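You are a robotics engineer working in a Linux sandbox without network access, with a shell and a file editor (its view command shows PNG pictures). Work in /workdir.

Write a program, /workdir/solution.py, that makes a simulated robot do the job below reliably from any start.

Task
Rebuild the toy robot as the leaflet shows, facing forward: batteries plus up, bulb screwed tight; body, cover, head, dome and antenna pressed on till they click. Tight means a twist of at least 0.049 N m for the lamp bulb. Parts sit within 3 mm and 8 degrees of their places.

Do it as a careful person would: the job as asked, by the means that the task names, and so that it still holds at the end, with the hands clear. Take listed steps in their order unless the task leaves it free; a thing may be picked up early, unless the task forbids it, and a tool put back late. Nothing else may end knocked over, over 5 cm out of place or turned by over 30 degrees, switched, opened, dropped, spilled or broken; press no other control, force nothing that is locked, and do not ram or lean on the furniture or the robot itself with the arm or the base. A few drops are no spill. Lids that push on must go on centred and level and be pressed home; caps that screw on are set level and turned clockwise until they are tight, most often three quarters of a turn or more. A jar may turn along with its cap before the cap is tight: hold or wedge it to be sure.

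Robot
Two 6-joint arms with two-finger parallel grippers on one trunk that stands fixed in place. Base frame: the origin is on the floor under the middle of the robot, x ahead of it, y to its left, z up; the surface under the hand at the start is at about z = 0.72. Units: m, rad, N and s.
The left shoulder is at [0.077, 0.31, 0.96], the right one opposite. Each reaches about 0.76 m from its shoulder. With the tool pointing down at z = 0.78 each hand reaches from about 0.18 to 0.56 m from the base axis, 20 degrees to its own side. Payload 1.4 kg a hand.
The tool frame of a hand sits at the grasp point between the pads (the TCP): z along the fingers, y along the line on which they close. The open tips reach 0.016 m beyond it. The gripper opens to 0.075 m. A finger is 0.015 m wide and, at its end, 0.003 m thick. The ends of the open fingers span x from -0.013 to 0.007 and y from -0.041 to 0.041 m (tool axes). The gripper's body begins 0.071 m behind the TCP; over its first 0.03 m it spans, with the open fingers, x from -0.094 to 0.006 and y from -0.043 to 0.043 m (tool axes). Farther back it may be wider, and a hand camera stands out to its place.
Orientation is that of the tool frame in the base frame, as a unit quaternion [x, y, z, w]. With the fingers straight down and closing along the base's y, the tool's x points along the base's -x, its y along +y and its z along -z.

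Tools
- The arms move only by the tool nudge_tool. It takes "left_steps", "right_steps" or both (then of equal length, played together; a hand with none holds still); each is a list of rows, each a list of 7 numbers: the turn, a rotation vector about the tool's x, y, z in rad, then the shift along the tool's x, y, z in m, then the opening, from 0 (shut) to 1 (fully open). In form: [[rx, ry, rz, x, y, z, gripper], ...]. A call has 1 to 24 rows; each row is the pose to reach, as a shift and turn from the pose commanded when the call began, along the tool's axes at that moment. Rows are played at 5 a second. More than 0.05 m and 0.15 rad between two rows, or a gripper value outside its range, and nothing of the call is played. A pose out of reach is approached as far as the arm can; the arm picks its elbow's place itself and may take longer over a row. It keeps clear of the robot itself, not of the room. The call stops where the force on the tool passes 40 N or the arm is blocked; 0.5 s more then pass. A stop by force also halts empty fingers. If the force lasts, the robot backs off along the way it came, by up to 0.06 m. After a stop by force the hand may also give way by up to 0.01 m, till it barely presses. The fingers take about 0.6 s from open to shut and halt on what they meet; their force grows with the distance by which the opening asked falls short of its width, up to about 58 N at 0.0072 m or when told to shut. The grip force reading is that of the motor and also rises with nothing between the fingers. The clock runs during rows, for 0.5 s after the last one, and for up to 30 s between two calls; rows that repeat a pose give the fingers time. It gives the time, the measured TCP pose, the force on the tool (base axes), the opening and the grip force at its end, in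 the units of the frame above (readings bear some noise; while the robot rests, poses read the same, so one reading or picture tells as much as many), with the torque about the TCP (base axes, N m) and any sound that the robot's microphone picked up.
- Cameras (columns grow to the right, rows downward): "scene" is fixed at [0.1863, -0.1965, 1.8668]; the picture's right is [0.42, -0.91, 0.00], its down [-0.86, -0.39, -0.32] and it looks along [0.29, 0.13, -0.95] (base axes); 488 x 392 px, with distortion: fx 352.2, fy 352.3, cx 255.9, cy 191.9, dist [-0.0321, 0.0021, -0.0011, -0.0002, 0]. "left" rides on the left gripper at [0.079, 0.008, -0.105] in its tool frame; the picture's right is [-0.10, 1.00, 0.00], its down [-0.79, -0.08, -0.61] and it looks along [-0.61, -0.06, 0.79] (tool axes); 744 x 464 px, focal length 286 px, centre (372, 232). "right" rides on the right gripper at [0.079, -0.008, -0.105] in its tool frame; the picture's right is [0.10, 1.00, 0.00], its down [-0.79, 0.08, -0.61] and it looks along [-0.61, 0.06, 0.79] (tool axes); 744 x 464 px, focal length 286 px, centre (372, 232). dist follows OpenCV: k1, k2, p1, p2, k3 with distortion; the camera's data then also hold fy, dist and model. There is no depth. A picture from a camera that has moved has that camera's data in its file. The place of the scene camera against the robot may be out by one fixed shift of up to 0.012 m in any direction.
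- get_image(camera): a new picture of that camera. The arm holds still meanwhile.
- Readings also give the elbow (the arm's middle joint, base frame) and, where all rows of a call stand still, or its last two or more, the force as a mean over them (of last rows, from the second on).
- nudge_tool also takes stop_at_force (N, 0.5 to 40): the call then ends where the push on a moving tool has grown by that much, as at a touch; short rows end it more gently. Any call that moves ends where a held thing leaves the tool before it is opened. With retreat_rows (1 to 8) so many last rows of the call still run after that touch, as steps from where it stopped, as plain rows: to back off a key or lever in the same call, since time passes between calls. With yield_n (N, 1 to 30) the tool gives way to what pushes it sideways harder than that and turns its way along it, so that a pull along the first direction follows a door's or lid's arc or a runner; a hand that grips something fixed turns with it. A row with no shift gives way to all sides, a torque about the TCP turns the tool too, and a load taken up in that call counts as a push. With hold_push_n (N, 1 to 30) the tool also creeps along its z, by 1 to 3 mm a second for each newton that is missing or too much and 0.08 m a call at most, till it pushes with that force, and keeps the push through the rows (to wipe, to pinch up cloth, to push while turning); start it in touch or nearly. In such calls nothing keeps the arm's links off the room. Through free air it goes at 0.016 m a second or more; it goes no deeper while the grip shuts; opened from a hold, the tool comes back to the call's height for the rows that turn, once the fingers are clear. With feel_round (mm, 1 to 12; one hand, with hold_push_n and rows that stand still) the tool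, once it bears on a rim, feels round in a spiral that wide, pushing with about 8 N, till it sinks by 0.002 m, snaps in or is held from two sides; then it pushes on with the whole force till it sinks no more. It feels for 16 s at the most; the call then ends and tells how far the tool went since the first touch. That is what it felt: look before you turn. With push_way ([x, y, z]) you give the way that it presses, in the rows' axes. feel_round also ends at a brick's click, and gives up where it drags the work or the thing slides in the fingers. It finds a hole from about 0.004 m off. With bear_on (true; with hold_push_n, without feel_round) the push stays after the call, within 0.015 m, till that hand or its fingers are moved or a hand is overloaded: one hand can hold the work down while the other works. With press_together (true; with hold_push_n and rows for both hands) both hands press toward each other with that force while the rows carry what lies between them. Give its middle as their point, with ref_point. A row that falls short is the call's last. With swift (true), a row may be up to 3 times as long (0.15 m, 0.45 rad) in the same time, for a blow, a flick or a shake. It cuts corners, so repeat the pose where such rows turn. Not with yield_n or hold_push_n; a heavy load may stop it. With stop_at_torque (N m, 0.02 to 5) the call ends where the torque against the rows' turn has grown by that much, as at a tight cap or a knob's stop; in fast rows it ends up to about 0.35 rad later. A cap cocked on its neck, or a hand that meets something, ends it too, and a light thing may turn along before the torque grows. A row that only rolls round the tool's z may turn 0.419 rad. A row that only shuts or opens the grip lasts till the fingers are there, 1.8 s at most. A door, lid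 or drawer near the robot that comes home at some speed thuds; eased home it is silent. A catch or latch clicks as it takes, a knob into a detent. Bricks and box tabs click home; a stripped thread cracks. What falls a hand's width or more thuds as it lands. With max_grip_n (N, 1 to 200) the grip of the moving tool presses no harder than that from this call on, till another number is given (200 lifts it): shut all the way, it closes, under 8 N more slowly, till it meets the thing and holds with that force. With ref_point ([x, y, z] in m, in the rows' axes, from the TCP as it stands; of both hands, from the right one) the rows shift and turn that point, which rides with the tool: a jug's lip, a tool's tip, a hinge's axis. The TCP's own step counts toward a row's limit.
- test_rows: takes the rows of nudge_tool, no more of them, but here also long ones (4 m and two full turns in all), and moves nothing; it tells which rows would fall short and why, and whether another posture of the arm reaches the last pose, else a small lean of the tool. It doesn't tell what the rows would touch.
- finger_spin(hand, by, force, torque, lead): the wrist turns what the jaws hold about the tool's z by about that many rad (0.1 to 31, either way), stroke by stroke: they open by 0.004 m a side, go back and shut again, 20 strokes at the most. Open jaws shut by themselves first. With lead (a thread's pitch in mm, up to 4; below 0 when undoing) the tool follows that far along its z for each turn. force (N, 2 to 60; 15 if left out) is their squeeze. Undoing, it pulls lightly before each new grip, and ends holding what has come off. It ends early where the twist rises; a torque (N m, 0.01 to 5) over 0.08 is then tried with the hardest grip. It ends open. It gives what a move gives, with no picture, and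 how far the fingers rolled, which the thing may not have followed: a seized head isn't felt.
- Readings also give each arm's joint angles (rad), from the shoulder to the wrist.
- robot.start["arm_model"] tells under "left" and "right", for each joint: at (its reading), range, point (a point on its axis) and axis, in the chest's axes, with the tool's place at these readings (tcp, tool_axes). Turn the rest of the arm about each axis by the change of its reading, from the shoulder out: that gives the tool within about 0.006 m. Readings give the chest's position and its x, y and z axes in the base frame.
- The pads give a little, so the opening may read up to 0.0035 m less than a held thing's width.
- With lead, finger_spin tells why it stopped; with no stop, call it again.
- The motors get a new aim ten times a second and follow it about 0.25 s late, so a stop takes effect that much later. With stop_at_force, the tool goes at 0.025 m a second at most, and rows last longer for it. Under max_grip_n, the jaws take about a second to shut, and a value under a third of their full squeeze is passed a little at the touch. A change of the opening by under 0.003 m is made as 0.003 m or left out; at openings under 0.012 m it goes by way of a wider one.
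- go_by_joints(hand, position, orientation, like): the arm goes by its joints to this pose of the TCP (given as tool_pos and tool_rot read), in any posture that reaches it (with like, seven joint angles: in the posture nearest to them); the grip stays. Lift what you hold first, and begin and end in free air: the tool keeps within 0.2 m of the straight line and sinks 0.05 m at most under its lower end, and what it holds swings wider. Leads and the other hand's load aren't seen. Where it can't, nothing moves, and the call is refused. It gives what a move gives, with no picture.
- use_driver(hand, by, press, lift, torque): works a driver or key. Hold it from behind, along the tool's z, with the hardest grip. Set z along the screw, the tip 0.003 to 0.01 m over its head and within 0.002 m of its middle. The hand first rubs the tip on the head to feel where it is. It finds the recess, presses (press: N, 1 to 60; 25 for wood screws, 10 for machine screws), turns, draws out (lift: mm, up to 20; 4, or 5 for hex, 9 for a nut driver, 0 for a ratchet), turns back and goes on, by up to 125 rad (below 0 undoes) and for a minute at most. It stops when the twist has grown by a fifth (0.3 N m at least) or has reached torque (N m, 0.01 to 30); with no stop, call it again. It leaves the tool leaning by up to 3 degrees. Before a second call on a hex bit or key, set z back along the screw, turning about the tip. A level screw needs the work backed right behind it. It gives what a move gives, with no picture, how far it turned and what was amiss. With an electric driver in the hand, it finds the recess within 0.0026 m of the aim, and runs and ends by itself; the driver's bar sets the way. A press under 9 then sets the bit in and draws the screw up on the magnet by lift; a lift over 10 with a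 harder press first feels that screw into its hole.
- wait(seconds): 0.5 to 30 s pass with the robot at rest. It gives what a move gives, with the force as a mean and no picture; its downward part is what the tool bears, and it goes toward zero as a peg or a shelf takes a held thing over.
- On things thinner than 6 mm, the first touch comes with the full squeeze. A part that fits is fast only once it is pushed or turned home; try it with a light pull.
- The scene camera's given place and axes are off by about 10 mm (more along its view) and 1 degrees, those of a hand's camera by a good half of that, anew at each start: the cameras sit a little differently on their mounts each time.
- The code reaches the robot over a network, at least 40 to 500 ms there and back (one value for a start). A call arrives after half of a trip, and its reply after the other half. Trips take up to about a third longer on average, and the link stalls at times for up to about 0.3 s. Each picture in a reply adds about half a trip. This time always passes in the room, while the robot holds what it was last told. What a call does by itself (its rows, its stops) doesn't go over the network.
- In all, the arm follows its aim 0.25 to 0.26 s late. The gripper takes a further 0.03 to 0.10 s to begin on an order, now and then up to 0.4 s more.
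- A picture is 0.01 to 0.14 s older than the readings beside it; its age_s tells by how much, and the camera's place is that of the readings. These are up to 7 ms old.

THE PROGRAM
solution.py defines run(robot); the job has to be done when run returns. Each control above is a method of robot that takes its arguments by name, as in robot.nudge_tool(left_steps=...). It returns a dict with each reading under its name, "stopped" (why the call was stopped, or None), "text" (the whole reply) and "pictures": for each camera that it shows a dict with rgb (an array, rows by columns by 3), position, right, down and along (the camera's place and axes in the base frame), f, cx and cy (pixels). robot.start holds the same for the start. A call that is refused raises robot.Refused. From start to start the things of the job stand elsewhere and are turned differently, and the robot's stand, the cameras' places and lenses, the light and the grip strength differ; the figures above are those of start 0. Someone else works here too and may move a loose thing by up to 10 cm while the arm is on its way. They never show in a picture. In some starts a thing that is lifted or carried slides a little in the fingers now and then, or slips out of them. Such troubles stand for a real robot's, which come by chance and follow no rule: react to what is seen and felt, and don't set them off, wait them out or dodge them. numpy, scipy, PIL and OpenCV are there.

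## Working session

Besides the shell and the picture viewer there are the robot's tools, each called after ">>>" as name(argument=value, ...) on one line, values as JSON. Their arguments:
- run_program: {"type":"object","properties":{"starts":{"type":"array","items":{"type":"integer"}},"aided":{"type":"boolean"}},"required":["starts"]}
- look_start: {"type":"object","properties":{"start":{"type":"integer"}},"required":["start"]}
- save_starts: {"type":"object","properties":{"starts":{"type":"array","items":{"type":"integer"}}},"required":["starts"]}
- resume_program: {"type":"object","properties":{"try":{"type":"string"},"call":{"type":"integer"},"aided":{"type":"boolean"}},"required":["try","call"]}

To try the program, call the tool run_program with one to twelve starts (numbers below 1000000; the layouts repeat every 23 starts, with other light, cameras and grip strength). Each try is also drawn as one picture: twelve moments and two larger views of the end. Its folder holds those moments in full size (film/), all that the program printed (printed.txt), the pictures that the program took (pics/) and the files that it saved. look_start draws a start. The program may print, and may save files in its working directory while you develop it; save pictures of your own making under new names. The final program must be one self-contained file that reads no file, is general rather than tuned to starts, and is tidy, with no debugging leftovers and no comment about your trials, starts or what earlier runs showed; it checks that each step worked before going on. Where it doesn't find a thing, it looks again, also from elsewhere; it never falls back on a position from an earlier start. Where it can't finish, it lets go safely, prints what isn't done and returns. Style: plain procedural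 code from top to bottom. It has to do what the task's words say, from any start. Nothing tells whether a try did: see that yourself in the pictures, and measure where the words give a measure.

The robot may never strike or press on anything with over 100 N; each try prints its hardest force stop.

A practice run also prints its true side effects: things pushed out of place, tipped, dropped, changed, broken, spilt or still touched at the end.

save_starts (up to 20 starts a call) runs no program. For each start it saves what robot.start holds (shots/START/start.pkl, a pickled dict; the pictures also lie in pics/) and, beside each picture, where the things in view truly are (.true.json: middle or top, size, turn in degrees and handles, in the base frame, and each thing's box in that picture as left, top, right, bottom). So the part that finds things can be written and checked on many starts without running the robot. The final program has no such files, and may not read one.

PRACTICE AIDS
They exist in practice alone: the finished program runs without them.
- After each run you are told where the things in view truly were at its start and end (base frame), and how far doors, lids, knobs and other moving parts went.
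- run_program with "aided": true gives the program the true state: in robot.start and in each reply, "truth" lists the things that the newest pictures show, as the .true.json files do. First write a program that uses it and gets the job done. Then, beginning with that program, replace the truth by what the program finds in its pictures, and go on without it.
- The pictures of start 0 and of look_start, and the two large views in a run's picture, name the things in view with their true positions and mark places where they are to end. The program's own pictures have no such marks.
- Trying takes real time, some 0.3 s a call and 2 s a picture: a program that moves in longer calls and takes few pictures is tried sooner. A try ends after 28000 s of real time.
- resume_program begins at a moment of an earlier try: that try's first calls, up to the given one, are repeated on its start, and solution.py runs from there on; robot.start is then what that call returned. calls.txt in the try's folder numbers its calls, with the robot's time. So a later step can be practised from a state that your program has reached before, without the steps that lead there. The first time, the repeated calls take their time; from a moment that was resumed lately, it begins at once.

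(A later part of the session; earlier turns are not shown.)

```bash
cd /workdir; cat src/a_geometry.py src/b_shapes.py src/c_vision.py
```

```text
"""Rebuilds the toy robot from its leaflet with two soft arms and their hand cameras.

The parts are found by fitting their shapes to the pictures. One filter holds their places together with the
errors of the arms and cameras. Each part is picked up, regripped on the table if need be, lined up over its
seat under both cameras, put in and checked.
"""
import functools
import itertools

import cv2
import numpy as np
from scipy.optimize import lsq_linear
from scipy.sparse.csgraph import dijkstra
from scipy.spatial import ConvexHull
from scipy.spatial.distance import cdist
from scipy.spatial.transform import Rotation

MM, DEG = 0.001, np.pi / 180
TABLE = 0.72
SIDE = {'left': 1.0, 'right': -1.0}
OTHER = {'left': 'right', 'right': 'left'}


# ---------------------------------------------------------------- Poses (4 x 4) and twists (turn, then shift)

def unit(v):
    return v / (np.linalg.norm(v, axis=-1, keepdims=True) + 1e-12)


def shift(v):
    v = np.asarray(v, float)
    T = np.tile(np.eye(4), v.shape[:-1] + (1, 1))
    T[..., :3, 3] = v
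    return T


def rise(height):
    return shift(np.multiply.outer(height, [0, 0, 1.0]))


def turn(axis, angle):
    T = np.tile(np.eye(4), np.shape(angle) + (1, 1))
    i, j = (axis + 1) % 3, (axis + 2) % 3
    T[..., i, i] = T[..., j, j] = np.cos(angle)
    T[..., j, i] = np.sin(angle)
    T[..., i, j] = -T[..., j, i]
    return T


def pose(R, p):
    T = shift(p)
    T[..., :3, :3] = R[..., :3, :3]
    return T


def inv(T):
    R = np.swapaxes(T[..., :3, :3], -1, -2)
    return pose(R, -(R @ T[..., :3, 3:])[..., 0])


def apply(T, points):
    return points @ T[:3, :3].T + T[:3, 3]


def skew(v):
    return np.array([[0, -v[2], v[1]], [v[2], 0, -v[0]], [-v[1], v[0], 0]])


def twist(d):
    return pose(cv2.Rodrigues(np.array(d[:3], float))[0], d[3:])


def untwist(T):
    R = T[:3, :3]
    sine = np.array([R[2, 1] - R[1, 2], R[0, 2] - R[2, 0], R[1, 0] - R[0, 1]]) / 2
    return np.r_[sine if np.trace(R) > 2.9999 else cv2.Rodrigues(R.copy())[0][:, 0], T[:3, 3]]


def angle_of(T):
    return np.arccos(np.clip((T[..., 0, 0] + T[..., 1, 1] + T[..., 2, 2] - 1) / 2, -1, 1))


def adjoint(T):
    A = np.zeros((6, 6))
    A[:3, :3] = A[3:, 3:] = T[:3, :3]
    A[3:, :3] = skew(T[:3, 3]) @ T[:3, :3]
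    return A


def spread(degrees, millimetres):
    """The covariance of a twist."""
    return np.diag(np.r_[np.ones(3) * degrees * DEG, np.ones(3) * millimetres * MM] ** 2)


def spread_about(T, point, degrees, millimetres):
    """The same for a body at T that turns about one of its points, with the figures given along the room's axes."""
    A = adjoint(pose(T[:3, :3].T, point))
    return A @ spread(degrees, millimetres) @ A.T


# ---------------------------------------------------------------- The arms' joints

LINKS = [((0, 0, 0), 2, 1, 0), ((0.02, 0, 0), 1, 1, 0), ((0, 0, 0.264), 1, 1, -90), ((0.245, 0, 0.06), 1, 1, -90),
         ((0, 0, -0.074), 0, -1, 0), ((0, 0, 0), 2, -1, 0)]  # offset, axis, sense, degrees at a reading of nought
DOWN = np.diag([-1.0, 1, -1, 1])
WRIST_TO_TOOL = np.array([0.044, 0, 0.1663])
LOWEST = np.array([-2.4, -1.536, 0.5, -1.536, -1.536, -2.059])
HIGHEST = np.array([2.4, 2.059, 3.054, 1.536, 1.536, 2.059])


def shoulder(hand):
    return np.array([0.06, 0.3 * SIDE[hand], 0.96])


def link_poses(hand, q):
    """The poses of the six links and of the tool, for joint angles of shape (..., 6)."""
    frames = [shift(shoulder(hand))]
    for i, (offset, axis, sense, nought) in enumerate(LINKS):
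        frames.append(frames[-1] @ shift(offset) @ turn(axis, sense * q[..., i] + nought * DEG))
    return frames[1:] + [frames[-1] @ DOWN @ shift(WRIST_TO_TOOL)]


def forward(hand, q):
    return link_poses(hand, q)[6]


def jacobian(hand, q):
    """The twist of the tool, in its own axes, for each joint's turn."""
    frames = link_poses(hand, q)
    back = inv(frames[6])
    return np.array([sense * adjoint(back @ F)[:, axis] for F, (_, axis, sense, _) in zip(frames, LINKS)]).T


def backward(hand, T):
    """The joint angles for tool poses. Out of reach, the elbow comes out straight, which is beyond its range."""
    upper, fore, kink, wrist = 0.264, np.hypot(0.245, 0.06), np.arctan2(0.06, 0.245), 0.074
    x, y, z = np.moveaxis(T[..., :3, 3] - T[..., :3, :3] @ WRIST_TO_TOOL - shoulder(hand), -1, 0)
    swing = np.arctan2(y, x)
    R = turn(2, -swing) @ T
    pitch = np.arctan2(-R[..., 0, 2], -R[..., 2, 2])
    side = -np.arcsin(np.clip(R[..., 1, 2], -1, 1))
    R = turn(0, side) @ turn(1, -pitch) @ R
    out, up = np.hypot(x, y) - 0.02 + wrist * np.sin(pitch), z + wrist * np.cos(pitch)
    cosine = (out ** 2 + up ** 2 - upper ** 2 - fore ** 2) / (2 * upper * fore)
    bend = np.arccos(np.clip(cosine, -1, 1))
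    lean = np.arctan2(out, up) - np.arctan2(fore * np.sin(bend), upper + fore * np.cos(bend))
    return np.stack([swing, lean, bend + kink, pitch + np.pi - lean - bend - kink, side, np.arctan2(R[..., 0, 1], R[..., 1, 1])], -1)


def leeway(q):
    """How far (rad) the joints keep from their ends; below 0 is out of reach."""
    return np.minimum(q - LOWEST, HIGHEST - q).min(-1)


def own_weight(q, weights=((14, 1, (0, 0, 0.17)), (12, 2, (0.16, 0, 0.05)), (4, 4, (0, 0, 0)), (7, 5, (0, 0, -0.07)))):
    """About the torque (N m) on each joint from the arm's weight, or from given weights (N, link, place on it)."""
    frames, torque = link_poses('left', q), np.zeros(q.shape)
    for weight, link, middle in weights:
        point = (frames[link] @ np.r_[middle, 1])[..., :3]
        for i in range(1, min(link, 5) + 1):
            axis, arm = LINKS[i][2] * frames[i][..., :3, LINKS[i][1]], point - frames[i][..., :3, 3]
            torque[..., i] += weight * (axis[..., 1] * arm[..., 0] - axis[..., 0] * arm[..., 1])
    return torque


def read_joints(hand, reply):
    """The joint angles of a reply, sharpened by its finer reading of the tool's position."""
    a, s = reply[hand + '_joint angles'], -SIDE[hand]
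    q = np.array([s * a[0], a[1], a[3], a[4], s * (a[5] - np.pi / 2), s * a[6]])
    J = jacobian(hand, q)[3:]
    miss = apply(inv(forward(hand, q)), np.array(reply[hand + '_tool_pos']))
    return q + J.T @ np.linalg.solve(J @ J.T + 0.003 * np.eye(3), miss)


# ---------------------------------------------------------------- Shapes, made of convex pieces (sizes in mm)

COLOURS = ['any', 'grey', 'dark', 'red', 'teal', 'orange', 'yellow', 'green', 'cream', 'steel', 'glass', 'stripe']
BOTH = (-1, 1)


def solid(points, colour, **more):
    return dict(points=np.array(points, float) * MM, colour=colour, **more)


def block(x, y, z, colour, rounded=0.0, bevel=None, **more):
    """A box given by its spans, with rounded edges, or with a bevel (width, height) at its top or, below 0, its foot."""
    low, high = np.sort([x, y, z], 1).T.astype(float)
    signs = np.array(list(itertools.product(BOTH, repeat=3)))
    points = (low + high) / 2 + signs * ((high - low) / 2 - rounded)
    if rounded:
        ways = unit(np.array([w for w in itertools.product((0, 1, 2.5), repeat=3) if max(w) == 2.5]))
        points = (points[:, None] + rounded * signs[:, None] * ways).reshape(-1, 3)
    if bevel:
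        end = signs[:, 2] * bevel[1] > 0
        points = np.vstack([points[~end], points[end] - [0, 0, bevel[1]], points[end] - signs[end] * [bevel[0], bevel[0], 0]])
    return solid(points, colour, smooth=rounded > 0, **more)


def lathe(profile, colour, at=(0, 0, 0), axis=2, **more):
    """A turned piece from pairs of radius and height."""
    n = 32 if max(r for r, _ in profile) > 10 else 20
    a = np.arange(n) * 2 * np.pi / n
    ring = np.c_[np.cos(a), np.sin(a)] * (1 + 3.3 / n ** 2)
    points = np.vstack([np.c_[r * ring, np.full(n, h)] for r, h in profile])
    return solid(np.roll(points, axis + 1, 1) + at, colour, round=axis == 2, **more)


def rod(radius, low, high, colour, **more):
    return lathe([(radius, low), (radius, high)], colour, **more)


def mark(axis, side, at, size, colour):
    """Paint, or the mouth of a hole, on a face: a rectangle (two sizes) or a disc (a radius)."""
    a = np.arange(20) * np.pi / 10
    flat = np.array([(-1, -1), (1, -1), (1, 1), (-1, 1)]) * size / 2 if np.ndim(size) else size * np.c_[np.cos(a), np.sin(a)]
    return dict(ring=(np.insert(flat, axis, 0, 1) + at) * MM, normal=np.eye(3)[axis] * side, colour=colour)


def part_pieces():
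    """The pieces of each kind of thing. The origin is under its middle, and its front is toward -y."""
    base = [block((-40, 40), (-49.5, 49.5), (6, 30), 'teal', 3)]
    leg = [block((-13, 13), (-15, 15), (0, 50), 'grey')]
    body = [block((-39, 39), (-26.3, 26), (0, 70), 'red'), mark(1, 1, (0, 26, 42), (30, 20), 'any') | dict(faint=True)]
    cover = [block((-39, 39), (-26, 26), (0, 20), 'teal'), block((-6, 6), (-6, 6), (20, 30), 'steel', bevel=(1.5, 2))]
    cover += [mark(1, -1, (x, -26.6, 7.9), 3.7, 'yellow') for x in (-14, 0, 14)]
    head = [block((-25, 25), (-22, 22), (0, 40), 'grey'), rod(16.4, 40, 43, 'red', hollow=True), mark(2, 1, (0, 0, 43), 12.6, 'grey'),
            mark(2, 1, (0, 0, 40), (8.6, 8.6), 'any'), mark(2, -1, (0, 0, 0), (12.5, 12.5), 'any'), mark(1, -1, (0, -22, 10.5), (23.6, 8.4), 'any')]
    panel = [block((-25, 25), (-2, 2), (0, 61), 'cream'), mark(1, -1, (0, -2, 21), (35.4, 5.4), 'any')]
    for s in BOTH:
        base += [block((s * 40, s * 59.5), (-58, 58), (0, 26.7), 'dark', 7), block((s * 16, s * 24), (-4, 4), (30, 94), 'steel', bevel=(2.2, 3.6)),
                 mark(1, -1, (s * 24, -50.5, 17.7), 6.2, 'yellow')] + [mark(0, s, (s * 60, y, 14), 8, 'steel') for y in (-40, -13.4, 13.4, 40)]
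        leg += [mark(2, s, (0, 0, 25 + s * 25), (8.5, 8.5), 'any')]
        for z in (17, 25, 33):
            leg += [mark(1, s, (0, s * 15, z), (26, 2.7), 'stripe')] + [mark(0, s, (s * 13, y, z), (7, 2.7), 'stripe') for y in (-11.5, 11.5)]
        body += [block((s * 31, s * 37.5), (-17.5, 17.5), (70, 75), 'grey', bevel=(1.2, 2.5)),
                 mark(2, 1, (s * 18, 4.3, 70), (15.3, 15.3), 'any'), mark(2, -1, (s * 20, 0, 0), (8.5, 8.5), 'any')]
        cover += [block((s * 39, s * 63), (-12, 12), (4, 20), 'teal'), mark(2, 1, (s * 51, 0, 20), (8.4, 8.4), 'any')]
        head += [rod(6.7, s * 25, s * 28, 'red', at=(0, 0, 21.3), axis=0), mark(1, -1, (s * 9.8, -22, 26.7), 6.6, 'yellow')]
        panel += [mark(1, -1, (s * 9.2, -2, 35.8), 7, 'grey')]
    arm = [block((-10, 30), (-9, 9), (64, 76), 'grey', 3.5), rod(7.4, 18, 64, 'grey', at=(21, 0, 0)), block((16, 26), (-13, 13), (0, 16), 'red', 2)]
    arm += [rod(7.7, z, z + 2.7, 'stripe', at=(21, 0, 0), hollow=True) for z in (29, 36.3, 43.6)]
    ball = np.linspace(0.2, np.pi - 0.2, 9)
    foam = block((-100, 100), (-95, 95), (0, 16), 'grey')
    return dict(
        base=base, leg=leg, body=body, cover=cover, head=head, panel=panel, arm=arm,
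        battery=[rod(7.1, 0, 34, 'green'), rod(7.1, 34, 48, 'steel'), rod(2.7, 48, 49, 'steel')],
        bulb=[rod(4, 0, 8, 'any'), lathe([(5.5, 8), (7.3, 12), (7.3, 24), (4, 29)], 'orange')],
        dome=[lathe([(20, 0), (20, 24), (14, 30)], 'glass', smooth=True), rod(7, 30, 39, 'red')]
        + [mark(2, -1, (0, 0, 0), radius, 'glass') for radius in (17, 19.9)],
        antenna=[rod(2, 0, 8, 'steel'), rod(5.3, 8, 19, 'steel'), rod(1.7, 19, 37, 'steel'), lathe(list(zip(6 * np.sin(ball), 42 - 6 * np.cos(ball))), 'red')],
        tray=[foam] + [mark(2, 1, (x, -65, 16), (16, 16), 'any') for x in (-70, -20)],
        rack=[foam] + [block((x - 11, x + 11), (54, 76), (16, 85), 'grey') for x in (-75, 30)],
        shop=[block((40, 470), (174, 300), (0, 40), 'any'), block((40, 470), (195, 330), (40, 260), 'any'), block((315, 480), (-80, 100), (0, 55), 'any')])


# Cuts through a finger from its tip back: z, then x, inner y and outer y on the camera's side and on the far side.
FINGER = np.array([(15, 5.8, 0.1, 3, -7.1, 0.1, 3), (-9.5, 5, 1.75, 7.45, -29, 0.9, 5.45), (-51, 5.3, 4.3, 24.5, -58, 2.2, 18.5),
                   (-70, 6, 4.3, 25, -94, 2.2, 20)])


def finger_pieces(opening, count=3):
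    cuts = [[(x, y, z) for x, inner, outer in np.reshape(sides, (2, 3)) for y in (inner, outer)] for z, *sides in FINGER]
    return [solid((np.array(a + b) + [0, opening / 2, 0]) * [1, s, 1], 'dark', smooth=True) for s in BOTH for a, b in zip(cuts[:count], cuts[1:])]


def points_along(a, b, step):
    n = max(1, round(np.linalg.norm(b - a) / step))
    return a + (b - a) * ((np.arange(n) + 0.5) / n)[:, None], np.linalg.norm(b - a) / n / step


def hull_of(piece):
    """The piece's hull, its distinct planes, and the plane of each of the hull's triangles."""
    hull = ConvexHull(piece['points'])
    _, first, face = np.unique(np.round(hull.equations * [1, 1, 1, 20], 4) + 0.0, axis=0, return_index=True, return_inverse=True)
    return hull, hull.equations[first], face.ravel()


def screens_of(pieces):
    """What hides the view: planes and corners of the pieces, and balls round them."""
    pieces = [p for p in pieces if 'points' in p and not p.get('hollow')]
    middles = np.array([p['points'].mean(0) for p in pieces])
    return dict(planes=[hull_of(p)[1] for p in pieces], corners=[p['points'] for p in pieces], middles=middles,
                radii=np.array([np.linalg.norm(p['points'] - m, axis=1).max() for p, m in zip(pieces, middles)]))


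def prism_of(piece):
    """The upright box or cylinder round a piece: middle, half sizes and the radius by which its plan is grown."""
    low, high = piece['points'].min(0), piece['points'].max(0)
    radius = (high - low)[0] / 2 * bool(piece.get('round'))
    return np.r_[(low + high) / 2, (high - low) / 2 - [radius, radius, 0], radius]


def buried(screens, points, depth):
    return np.any([(points @ planes[:, :3].T + planes[:, 3]).max(1) < -depth for planes in screens['planes']], 0)


def without_seams(edges, pieces):
    """Leaves out the edge points at which a face goes on flush in another of the pieces."""
    left, right, over = (buried(screens_of(pieces), edges[:, :3] + 0.1 * MM * (a * edges[:, 6:9] + b * edges[:, 9:12]), 0) for a, b in ((1, -1), (-1, 1), (1, 1)))
    return edges[over | ~(left | right) | (edges[:, 12] == 0)]


def build(pieces, step=2 * MM, grain=3 * MM):
    """A model: edge points (place, way, the two faces' normals, sharp, weight) and skin points (place, normal, colour)."""
    chance = np.random.default_rng(0)
    solids, marks = [p for p in pieces if 'points' in p], [p for p in pieces if 'ring' in p]
    edges, skin = [], []
    for piece in solids:
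        (hull, planes, face), own = hull_of(piece), []
        for i, corners in enumerate(hull.simplices):
            normal = planes[face[i], :3]
            for k, j in enumerate(hull.neighbors[i]):
                next_normal = planes[face[j], :3]
                if j > i and normal @ next_normal < 0.9995:
                    a, b = hull.points[np.delete(corners, k)]
                    points, weight = points_along(a, b, step)
                    sharp = normal @ next_normal < 0.75 and not piece.get('smooth')
                    own += [[*p, *unit(b - a), *normal, *next_normal, sharp, weight] for p in points]
            a, b, c = hull.points[corners]
            count = int(np.linalg.norm(skew(b - a) @ (c - a)) / 2 / grain ** 2 + chance.random())
            skin += [[*p, *normal, COLOURS.index(piece['colour'])] for p in chance.dirichlet([1, 1, 1], count) @ hull.points[corners]]
        edges += list(without_seams(np.array(own), [p for p in solids if p['colour'] == piece['colour'] and not p.get('hollow')] + [piece | dict(hollow=False)]))
    skin = np.array(skin)
    for piece in marks:
        ring, normal = piece['ring'], piece['normal']
        for a, b in zip(ring, np.roll(ring, -1, 0)):
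            points, weight = points_along(a, b, step)
            edges += [[*p, *unit(b - a), *normal, *normal, True, weight] for p in points if not piece.get('faint')]
        inward = np.cross(np.roll(ring, -1, 0) - ring, normal)
        inward *= np.sign(inward[0] @ (ring.mean(0) - ring[0]))
        on = (np.abs((skin[:, :3] - ring[0]) @ normal) < 1.1 * MM) & (skin[:, 3:6] @ normal > 0.9)
        skin[on & (skin[:, :3] @ inward.T > (ring * inward).sum(1)).all(1), 6] = COLOURS.index(piece['colour'])
    edges, screens = np.array(edges, float), screens_of(pieces)
    skin = skin[~buried(screens, skin[:, :3] + 0.4 * MM * skin[:, 3:6], 0)]
    corners = np.vstack([piece['points'] for piece in solids])
    corners = corners[ConvexHull(corners).vertices]
    middle = (corners.min(0) + corners.max(0)) / 2
    return dict(edges=edges[~buried(screens, edges[:, :3], 0.15 * MM)], skin=chance.permutation(skin), screens=screens, corners=corners,
                prisms=np.array([prism_of(piece) for piece in solids]), middle=middle, radius=np.linalg.norm(corners - middle, axis=1).max())


@functools.cache
def model_of(kind):
    return build(part_pieces()[kind], *dict(tray=(4 * MM, 8 * MM), rack=(4 * MM, 8 * MM), shop=(0.1, 0.05)).get(kind, ()))


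@functools.cache
def gripper_screens(opening):
    body = [block((-94, 6), (-50, 50), (-92, -60), 'dark'), block((-93, -58), (-60, 60), (-66, -52), 'dark'), rod(34, -200, -92, 'dark', at=(-44, 0, 0))]
    return screens_of(finger_pieces(opening) + body)


def finger_model(opening):
    """The fingers' outline as the hand's own camera sees it."""
    model = build(finger_pieces(opening, 2))
    x, z = model['edges'][:, 0] / MM, model['edges'][:, 2] / MM
    return model | dict(edges=model['edges'][(z > -50) & (x > -40) & (np.abs(z - FINGER[1, 0]) > 0.01)])


# ---------------------------------------------------------------- Fitting a shape to a picture

WOOD_TINT = np.array([0.19, -0.42])
MARGIN = 40


def chroma(rgb):
    level = np.log(rgb + np.float32(6))
    return level[..., 0] - level[..., 1], level[..., 2] - level[..., 1]


def ramp(x, nought, one):
    return np.clip((x - nought) / (one - nought), 0, 1)


def wood_balance(rgb):
    """The gains that give the table top its usual tint and brightness, or None if too little of it shows."""
    pixels = cv2.blur(rgb, (5, 5))[::5, ::5].reshape(-1, 3).astype(np.float32)
    u, v = chroma(pixels)
    wood = pixels[(u > 0.04) & (u < 0.42) & (v < -0.2) & (v > -0.8) & (pixels[:, 1] > 50)]
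    if len(wood) < 0.08 * len(pixels):
        return None
    wood = wood[wood[:, 1] > np.percentile(wood[:, 1], 40)]
    red, blue = np.exp(WOOD_TINT - np.median(chroma(wood), 1))
    return np.array([red, 1, blue]) * 145 / np.median(wood[:, 1])


def colour_maps(image):
    """For each colour's name, how well each pixel agrees with it (0 to 255)."""
    u, v = chroma(image)
    light = np.maximum(np.maximum(image[..., 0], image[..., 1]), image[..., 2])
    cool = v - 0.55 * np.minimum(u, 0)
    around = cv2.morphologyEx(light, cv2.MORPH_CLOSE, np.ones((11, 11), np.uint8))
    plain = ramp(np.abs(u), 0.65, 0.35)
    maps = dict(
        any=plain, steel=0.85 * plain * ramp(v, -0.9, -0.6),
        grey=plain * ramp(u, 0.2, 0.12) * ramp(cool, -0.34, -0.22) * ramp(light, 15, 40),
        dark=ramp(light, 85, 55) * ramp(np.abs(u), 0.9, 0.5),
        stripe=plain * ramp(light / (around + 1), 0.8, 0.6) * ramp(around, 40, 60) * ramp(cool, -0.45, -0.25),
        red=ramp(u, 0.35, 0.6) * ramp(v, -0.85, -0.5),
        teal=ramp(u, -0.35, -0.7) * ramp(v, -0.6, -0.35),
        orange=ramp(u, 0.2, 0.35) * ramp(v, -0.7, -1.0),
        yellow=ramp(u, 0.6, 0.4) * ramp(u, -0.65, -0.35) * ramp(v, -0.3, -0.6),
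        green=ramp(u, 0, -0.22) * ramp(v, -0.28, -0.45),
        cream=ramp(u, 0.175, 0.13) * ramp(u, -0.3, -0.1) * ramp(v, -0.18, -0.3),
        glass=plain * ramp(u, 0.13, 0.05) * ramp(cool, -0.38, -0.26))
    return np.stack([(255 * maps[name]).astype(np.uint8) for name in COLOURS])


def make_view(picture, gain):
    soft = cv2.GaussianBlur(picture['rgb'].astype(np.float32) * np.float32(gain), (0, 0), 0.6)
    level = np.sqrt(cv2.GaussianBlur(soft, (0, 0), 2.0) / 110 + 0.12)
    gx, gy = (cv2.Scharr(soft, -1, *order, scale=1 / 32) / level for order in ((1, 0), (0, 1)))
    grain = max(1.6, 2.2 * float(np.percentile(np.linalg.norm(gx[::3, ::3], axis=2), 35)))
    return dict(gx=gx, gy=gy, grain=grain, colours=colour_maps(soft), f=picture['f'],
                centre=np.array([picture['cx'], picture['cy']]) - 0.5, size=np.array(soft.shape[1::-1]))


def project(view, points):
    return view['centre'] + view['f'] * points[..., :2] / np.maximum(points[..., 2:], 0.01)


def hidden(screens, eye, points, grow):
    """Which points lie behind the screens as seen from the eye, all in the screens' frame."""
    out = np.zeros(len(points), bool)
    far = np.linalg.norm(points - eye, axis=1)
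    rays, to = (points - eye) / far[:, None], screens['middles'] - eye
    along = to @ rays.T
    close = ((to * to).sum(1)[:, None] - along ** 2 < (screens['radii'][:, None] + grow) ** 2) & (along - screens['radii'][:, None] < far)
    for k in np.flatnonzero(close.any(1)):
        near, planes = np.flatnonzero(close[k] & ~out), screens['planes'][k]
        slope = rays[near] @ planes[:, :3].T + 1e-12
        t = -(planes[:, :3] @ eye + planes[:, 3] + 0.12 * MM - grow) / slope
        out[near] = np.where(slope < 0, t, 0).max(1) < np.minimum(np.where(slope >= 0, t, 9).min(1), far[near] - 0.3 * MM)
    return out


def in_sight(view, model, T, points, others):
    """Which points of a model at T (in the camera's frame) show. The others are (screens, the camera's pose among them, margin)."""
    points = apply(T, points)
    pixels = project(view, points)
    seen = (points[:, 2] > 0.02) & (pixels > 3).all(1) & (pixels < view['size'] - 4).all(1)
    for screens, camera, grow in [(model['screens'], inv(T), 0.0), *others]:
        seen[seen] = ~hidden(screens, camera[:3, 3], apply(camera, points[seen]), grow)
    return seen


def outline(view, model, T, others=()):
    """The edge points that show: their places in the model, their normals in the picture and their weights."""
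    edges = model['edges']
    rays = unit(inv(T)[:3, 3] - edges[:, :3])
    a, b = (rays * edges[:, 6:9]).sum(1), (rays * edges[:, 9:12]).sum(1)
    crease = (np.maximum(a, b) > 0.12) & ((a + b > 0.3) | (a * b < 0))
    keep = np.flatnonzero(np.where(edges[:, 12] > 0, crease, a * b < 0))
    keep = keep[in_sight(view, model, T, edges[keep, :3], others)]
    edges, rays = edges[keep], rays[keep]
    across, outward = np.cross(edges[:, 3:6], rays), edges[:, 6:9] + edges[:, 9:12]
    normals = np.where(edges[:, 12:13] > 0, across, outward - rays * (outward * rays).sum(1)[:, None]) @ T[:3, :3].T
    nearness = np.minimum(1, 0.16 / apply(T, edges[:, :3])[:, 2])
    return edges[:, :3], unit(normals[:, :2]), edges[:, 13] * np.linalg.norm(across, axis=1) * nearness


def skin_points(view, model, T, others, most):
    """The skin points that show, their colours and their weights; a rare colour counts for more."""
    skin = model['skin']
    facing = (unit(inv(T)[:3, 3] - skin[:, :3]) * skin[:, 3:6]).sum(1)
    keep = np.flatnonzero((facing > 0.2) & (skin[:, 6] > 0))[:most]
    keep = keep[in_sight(view, model, T, skin[keep, :3], others)]
    colour = skin[keep, 6].astype(int)
    return skin[keep, :3], colour, facing[keep] / np.sqrt(np.bincount(colour, minlength=1)[colour] + 4)


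def colour_share(view, model, T, others=()):
    points, colour, weight = skin_points(view, model, T, others, 500)
    u, v = np.round(project(view, apply(T, points))).astype(int).T
    return view['colours'][colour, v, u] @ weight / 255 / (weight.sum() + 0.05)


def edge_strength(view, across, along):
    power = np.einsum('...i,...i', across, across) - 2 * np.einsum('...i,...i', along, along)
    slope = np.maximum(np.sqrt(np.maximum(power, 0)) - 0.7 * view['grain'], 0)
    return slope / (slope + 2 * view['grain'])


def scan(view, pixels, normals, reach):
    """The four strongest edges of the picture along each normal: their offsets in pixels and their strengths."""
    steps = np.arange(-reach, reach + 0.1, 0.5)
    line = pixels[:, None] + steps[:, None] * normals[:, None]
    lines = [(line + aside * normals[:, None, ::-1] * [1, -1]).astype(np.float32) for aside in (-1.2, 0, 1.2)]
    gx, gy = (sum(cv2.remap(view[name], at, None, cv2.INTER_CUBIC) for at in lines) / 3 for name in ('gx', 'gy'))
    nx, ny = normals.T.astype(np.float32)[:, :, None, None]
    across, along = gx * nx + gy * ny, gx * ny - gy * nx
    slope = np.linalg.norm(across, axis=2)
    before, here, after = slope[:, :-2], slope[:, 1:-1], slope[:, 2:]
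    strength = edge_strength(view, across, along)[:, 1:-1] * ((here > before) & (here >= after))
    strength *= np.minimum(1, 2.5 * here / (cv2.dilate(slope, np.ones((1, 11), np.uint8))[:, 1:-1] + 1e-6)) ** 2
    offset = steps[1:-1] + 0.25 * (before - after) / np.minimum(before - 2 * here + after, -1e-6)
    best = np.argsort(-strength, 1)[:, :4]
    strength = np.take_along_axis(strength, best, 1)
    return np.where(strength > 0, np.take_along_axis(offset, best, 1), 99), strength


def fit(view, model, T, prior, others=(), expected=None, widths=(2.5, 1.4, 0.8)):
    """Moves a model from T till its edges lie on the picture's, held back by the prior covariance round the expected pose.

    Gives the pose, what the picture alone tells about it (information and pull), how much of the model shows,
    and the shares of its edges and colours that agree.
    """
    expected, firm = T if expected is None else expected, np.linalg.inv(prior)
    for width in widths:
        points, normals, weight = outline(view, model, T, others)
        if len(points) < 5:
            return dict(pose=T, shown=0.0, edges=0.0, colours=0.0, score=0.0)
        placed = apply(T, points)
        push = view['f'] / placed[:, 2:] * np.c_[normals, -(normals * placed[:, :2]).sum(1) / placed[:, 2]] @ T[:3, :3]
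        J = np.c_[np.cross(points, push), push]
        offset, strength = scan(view, project(view, placed), normals, 2.5 * width + 1.5)
        back, step = firm @ untwist(inv(T) @ expected), np.zeros(6)
        for sigma in np.array([1, 1, 0.85, 0.7, 0.7]) * width:
            likely = strength * np.exp(-0.5 * ((offset - (J @ step)[:, None]) / sigma) ** 2)
            total = likely.sum(1) + 1e-9
            trust = weight * total / (total + 0.15) * 0.5 / sigma ** 2
            information, pull = J.T @ (J * trust[:, None]), J.T @ (trust * (likely * offset).sum(1) / total)
            step = np.linalg.solve(firm + information, back + pull)
        T = T @ twist(step)
    hit = (np.minimum(1, 2.2 * strength) * np.exp(-0.5 * ((offset - (J @ step)[:, None]) / 0.8) ** 2)).max(1)
    edges, colours = hit @ weight / (weight.sum() + 2), colour_share(view, model, T, others)
    return dict(pose=T, information=information, pull=pull - information @ step, shown=weight.sum(), edges=edges, colours=colours,
                score=0.65 * edges + 0.35 * colours)


def coarse_maps(view):
    """Half-size maps of the edges in eight directions and of the colours, widened so that near misses still count."""
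    if 'coarse' not in view:
        maps = []
        for c, s in np.float32([(np.cos(a), np.sin(a)) for a in np.arange(8) * np.pi / 8]):
            strength = edge_strength(view, view['gx'] * c + view['gy'] * s, view['gx'] * s - view['gy'] * c)
            strength = cv2.GaussianBlur(cv2.dilate(strength, np.ones((3, 3), np.uint8)), (0, 0), 1.0)
            maps.append((strength - 0.5 * cv2.blur(strength, (15, 15)))[::2, ::2])
        maps += [cv2.GaussianBlur(m, (0, 0), 0.8)[::2, ::2] / np.float32(255) for m in view['colours']]
        view['coarse'] = np.pad(np.stack(maps), ((0, 0), (MARGIN, MARGIN), (MARGIN, MARGIN)))
    return view['coarse']


def slide(view, model, T, reach, others=(), peaks=1):
    """Slides a model over the picture by up to so many pixels; gives the best pairs of score and pose."""
    points, normals, weight = outline(view, model, T, others)
    if len(points) < 8:
        return []
    skin, colour, share = skin_points(view, model, T, others, 160)
    few = slice(None, None, len(points) // 220 + 1)
    layers = np.r_[np.round(np.arctan2(normals[few, 1], normals[few, 0]) * 8 / np.pi).astype(int) % 8, 8 + colour]
    weights = np.float32(np.r_[1.3 * weight[few] / (weight[few].sum() + 3), 0.5 * share / (share.sum() + 0.1)])
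    half = min(MARGIN - 1, int(reach / 2))
    u, v = np.round(project(view, apply(T, np.vstack([points[few], skin]))) / 2).astype(int).T + MARGIN - half
    windows = np.lib.stride_tricks.sliding_window_view(coarse_maps(view), (2 * half + 1,) * 2, (1, 2))
    score = np.tensordot(weights, windows[layers, v, u], 1)
    tops = np.argwhere(score >= cv2.dilate(score, np.ones((5, 5), np.uint8)))
    scale = 2 * apply(T, model['middle'])[2] / view['f']
    return [(score[i, j], shift([(j - half) * scale, (i - half) * scale, 0]) @ T) for i, j in tops[np.argsort(-score[tuple(tops.T)])[:peaks]]]
```

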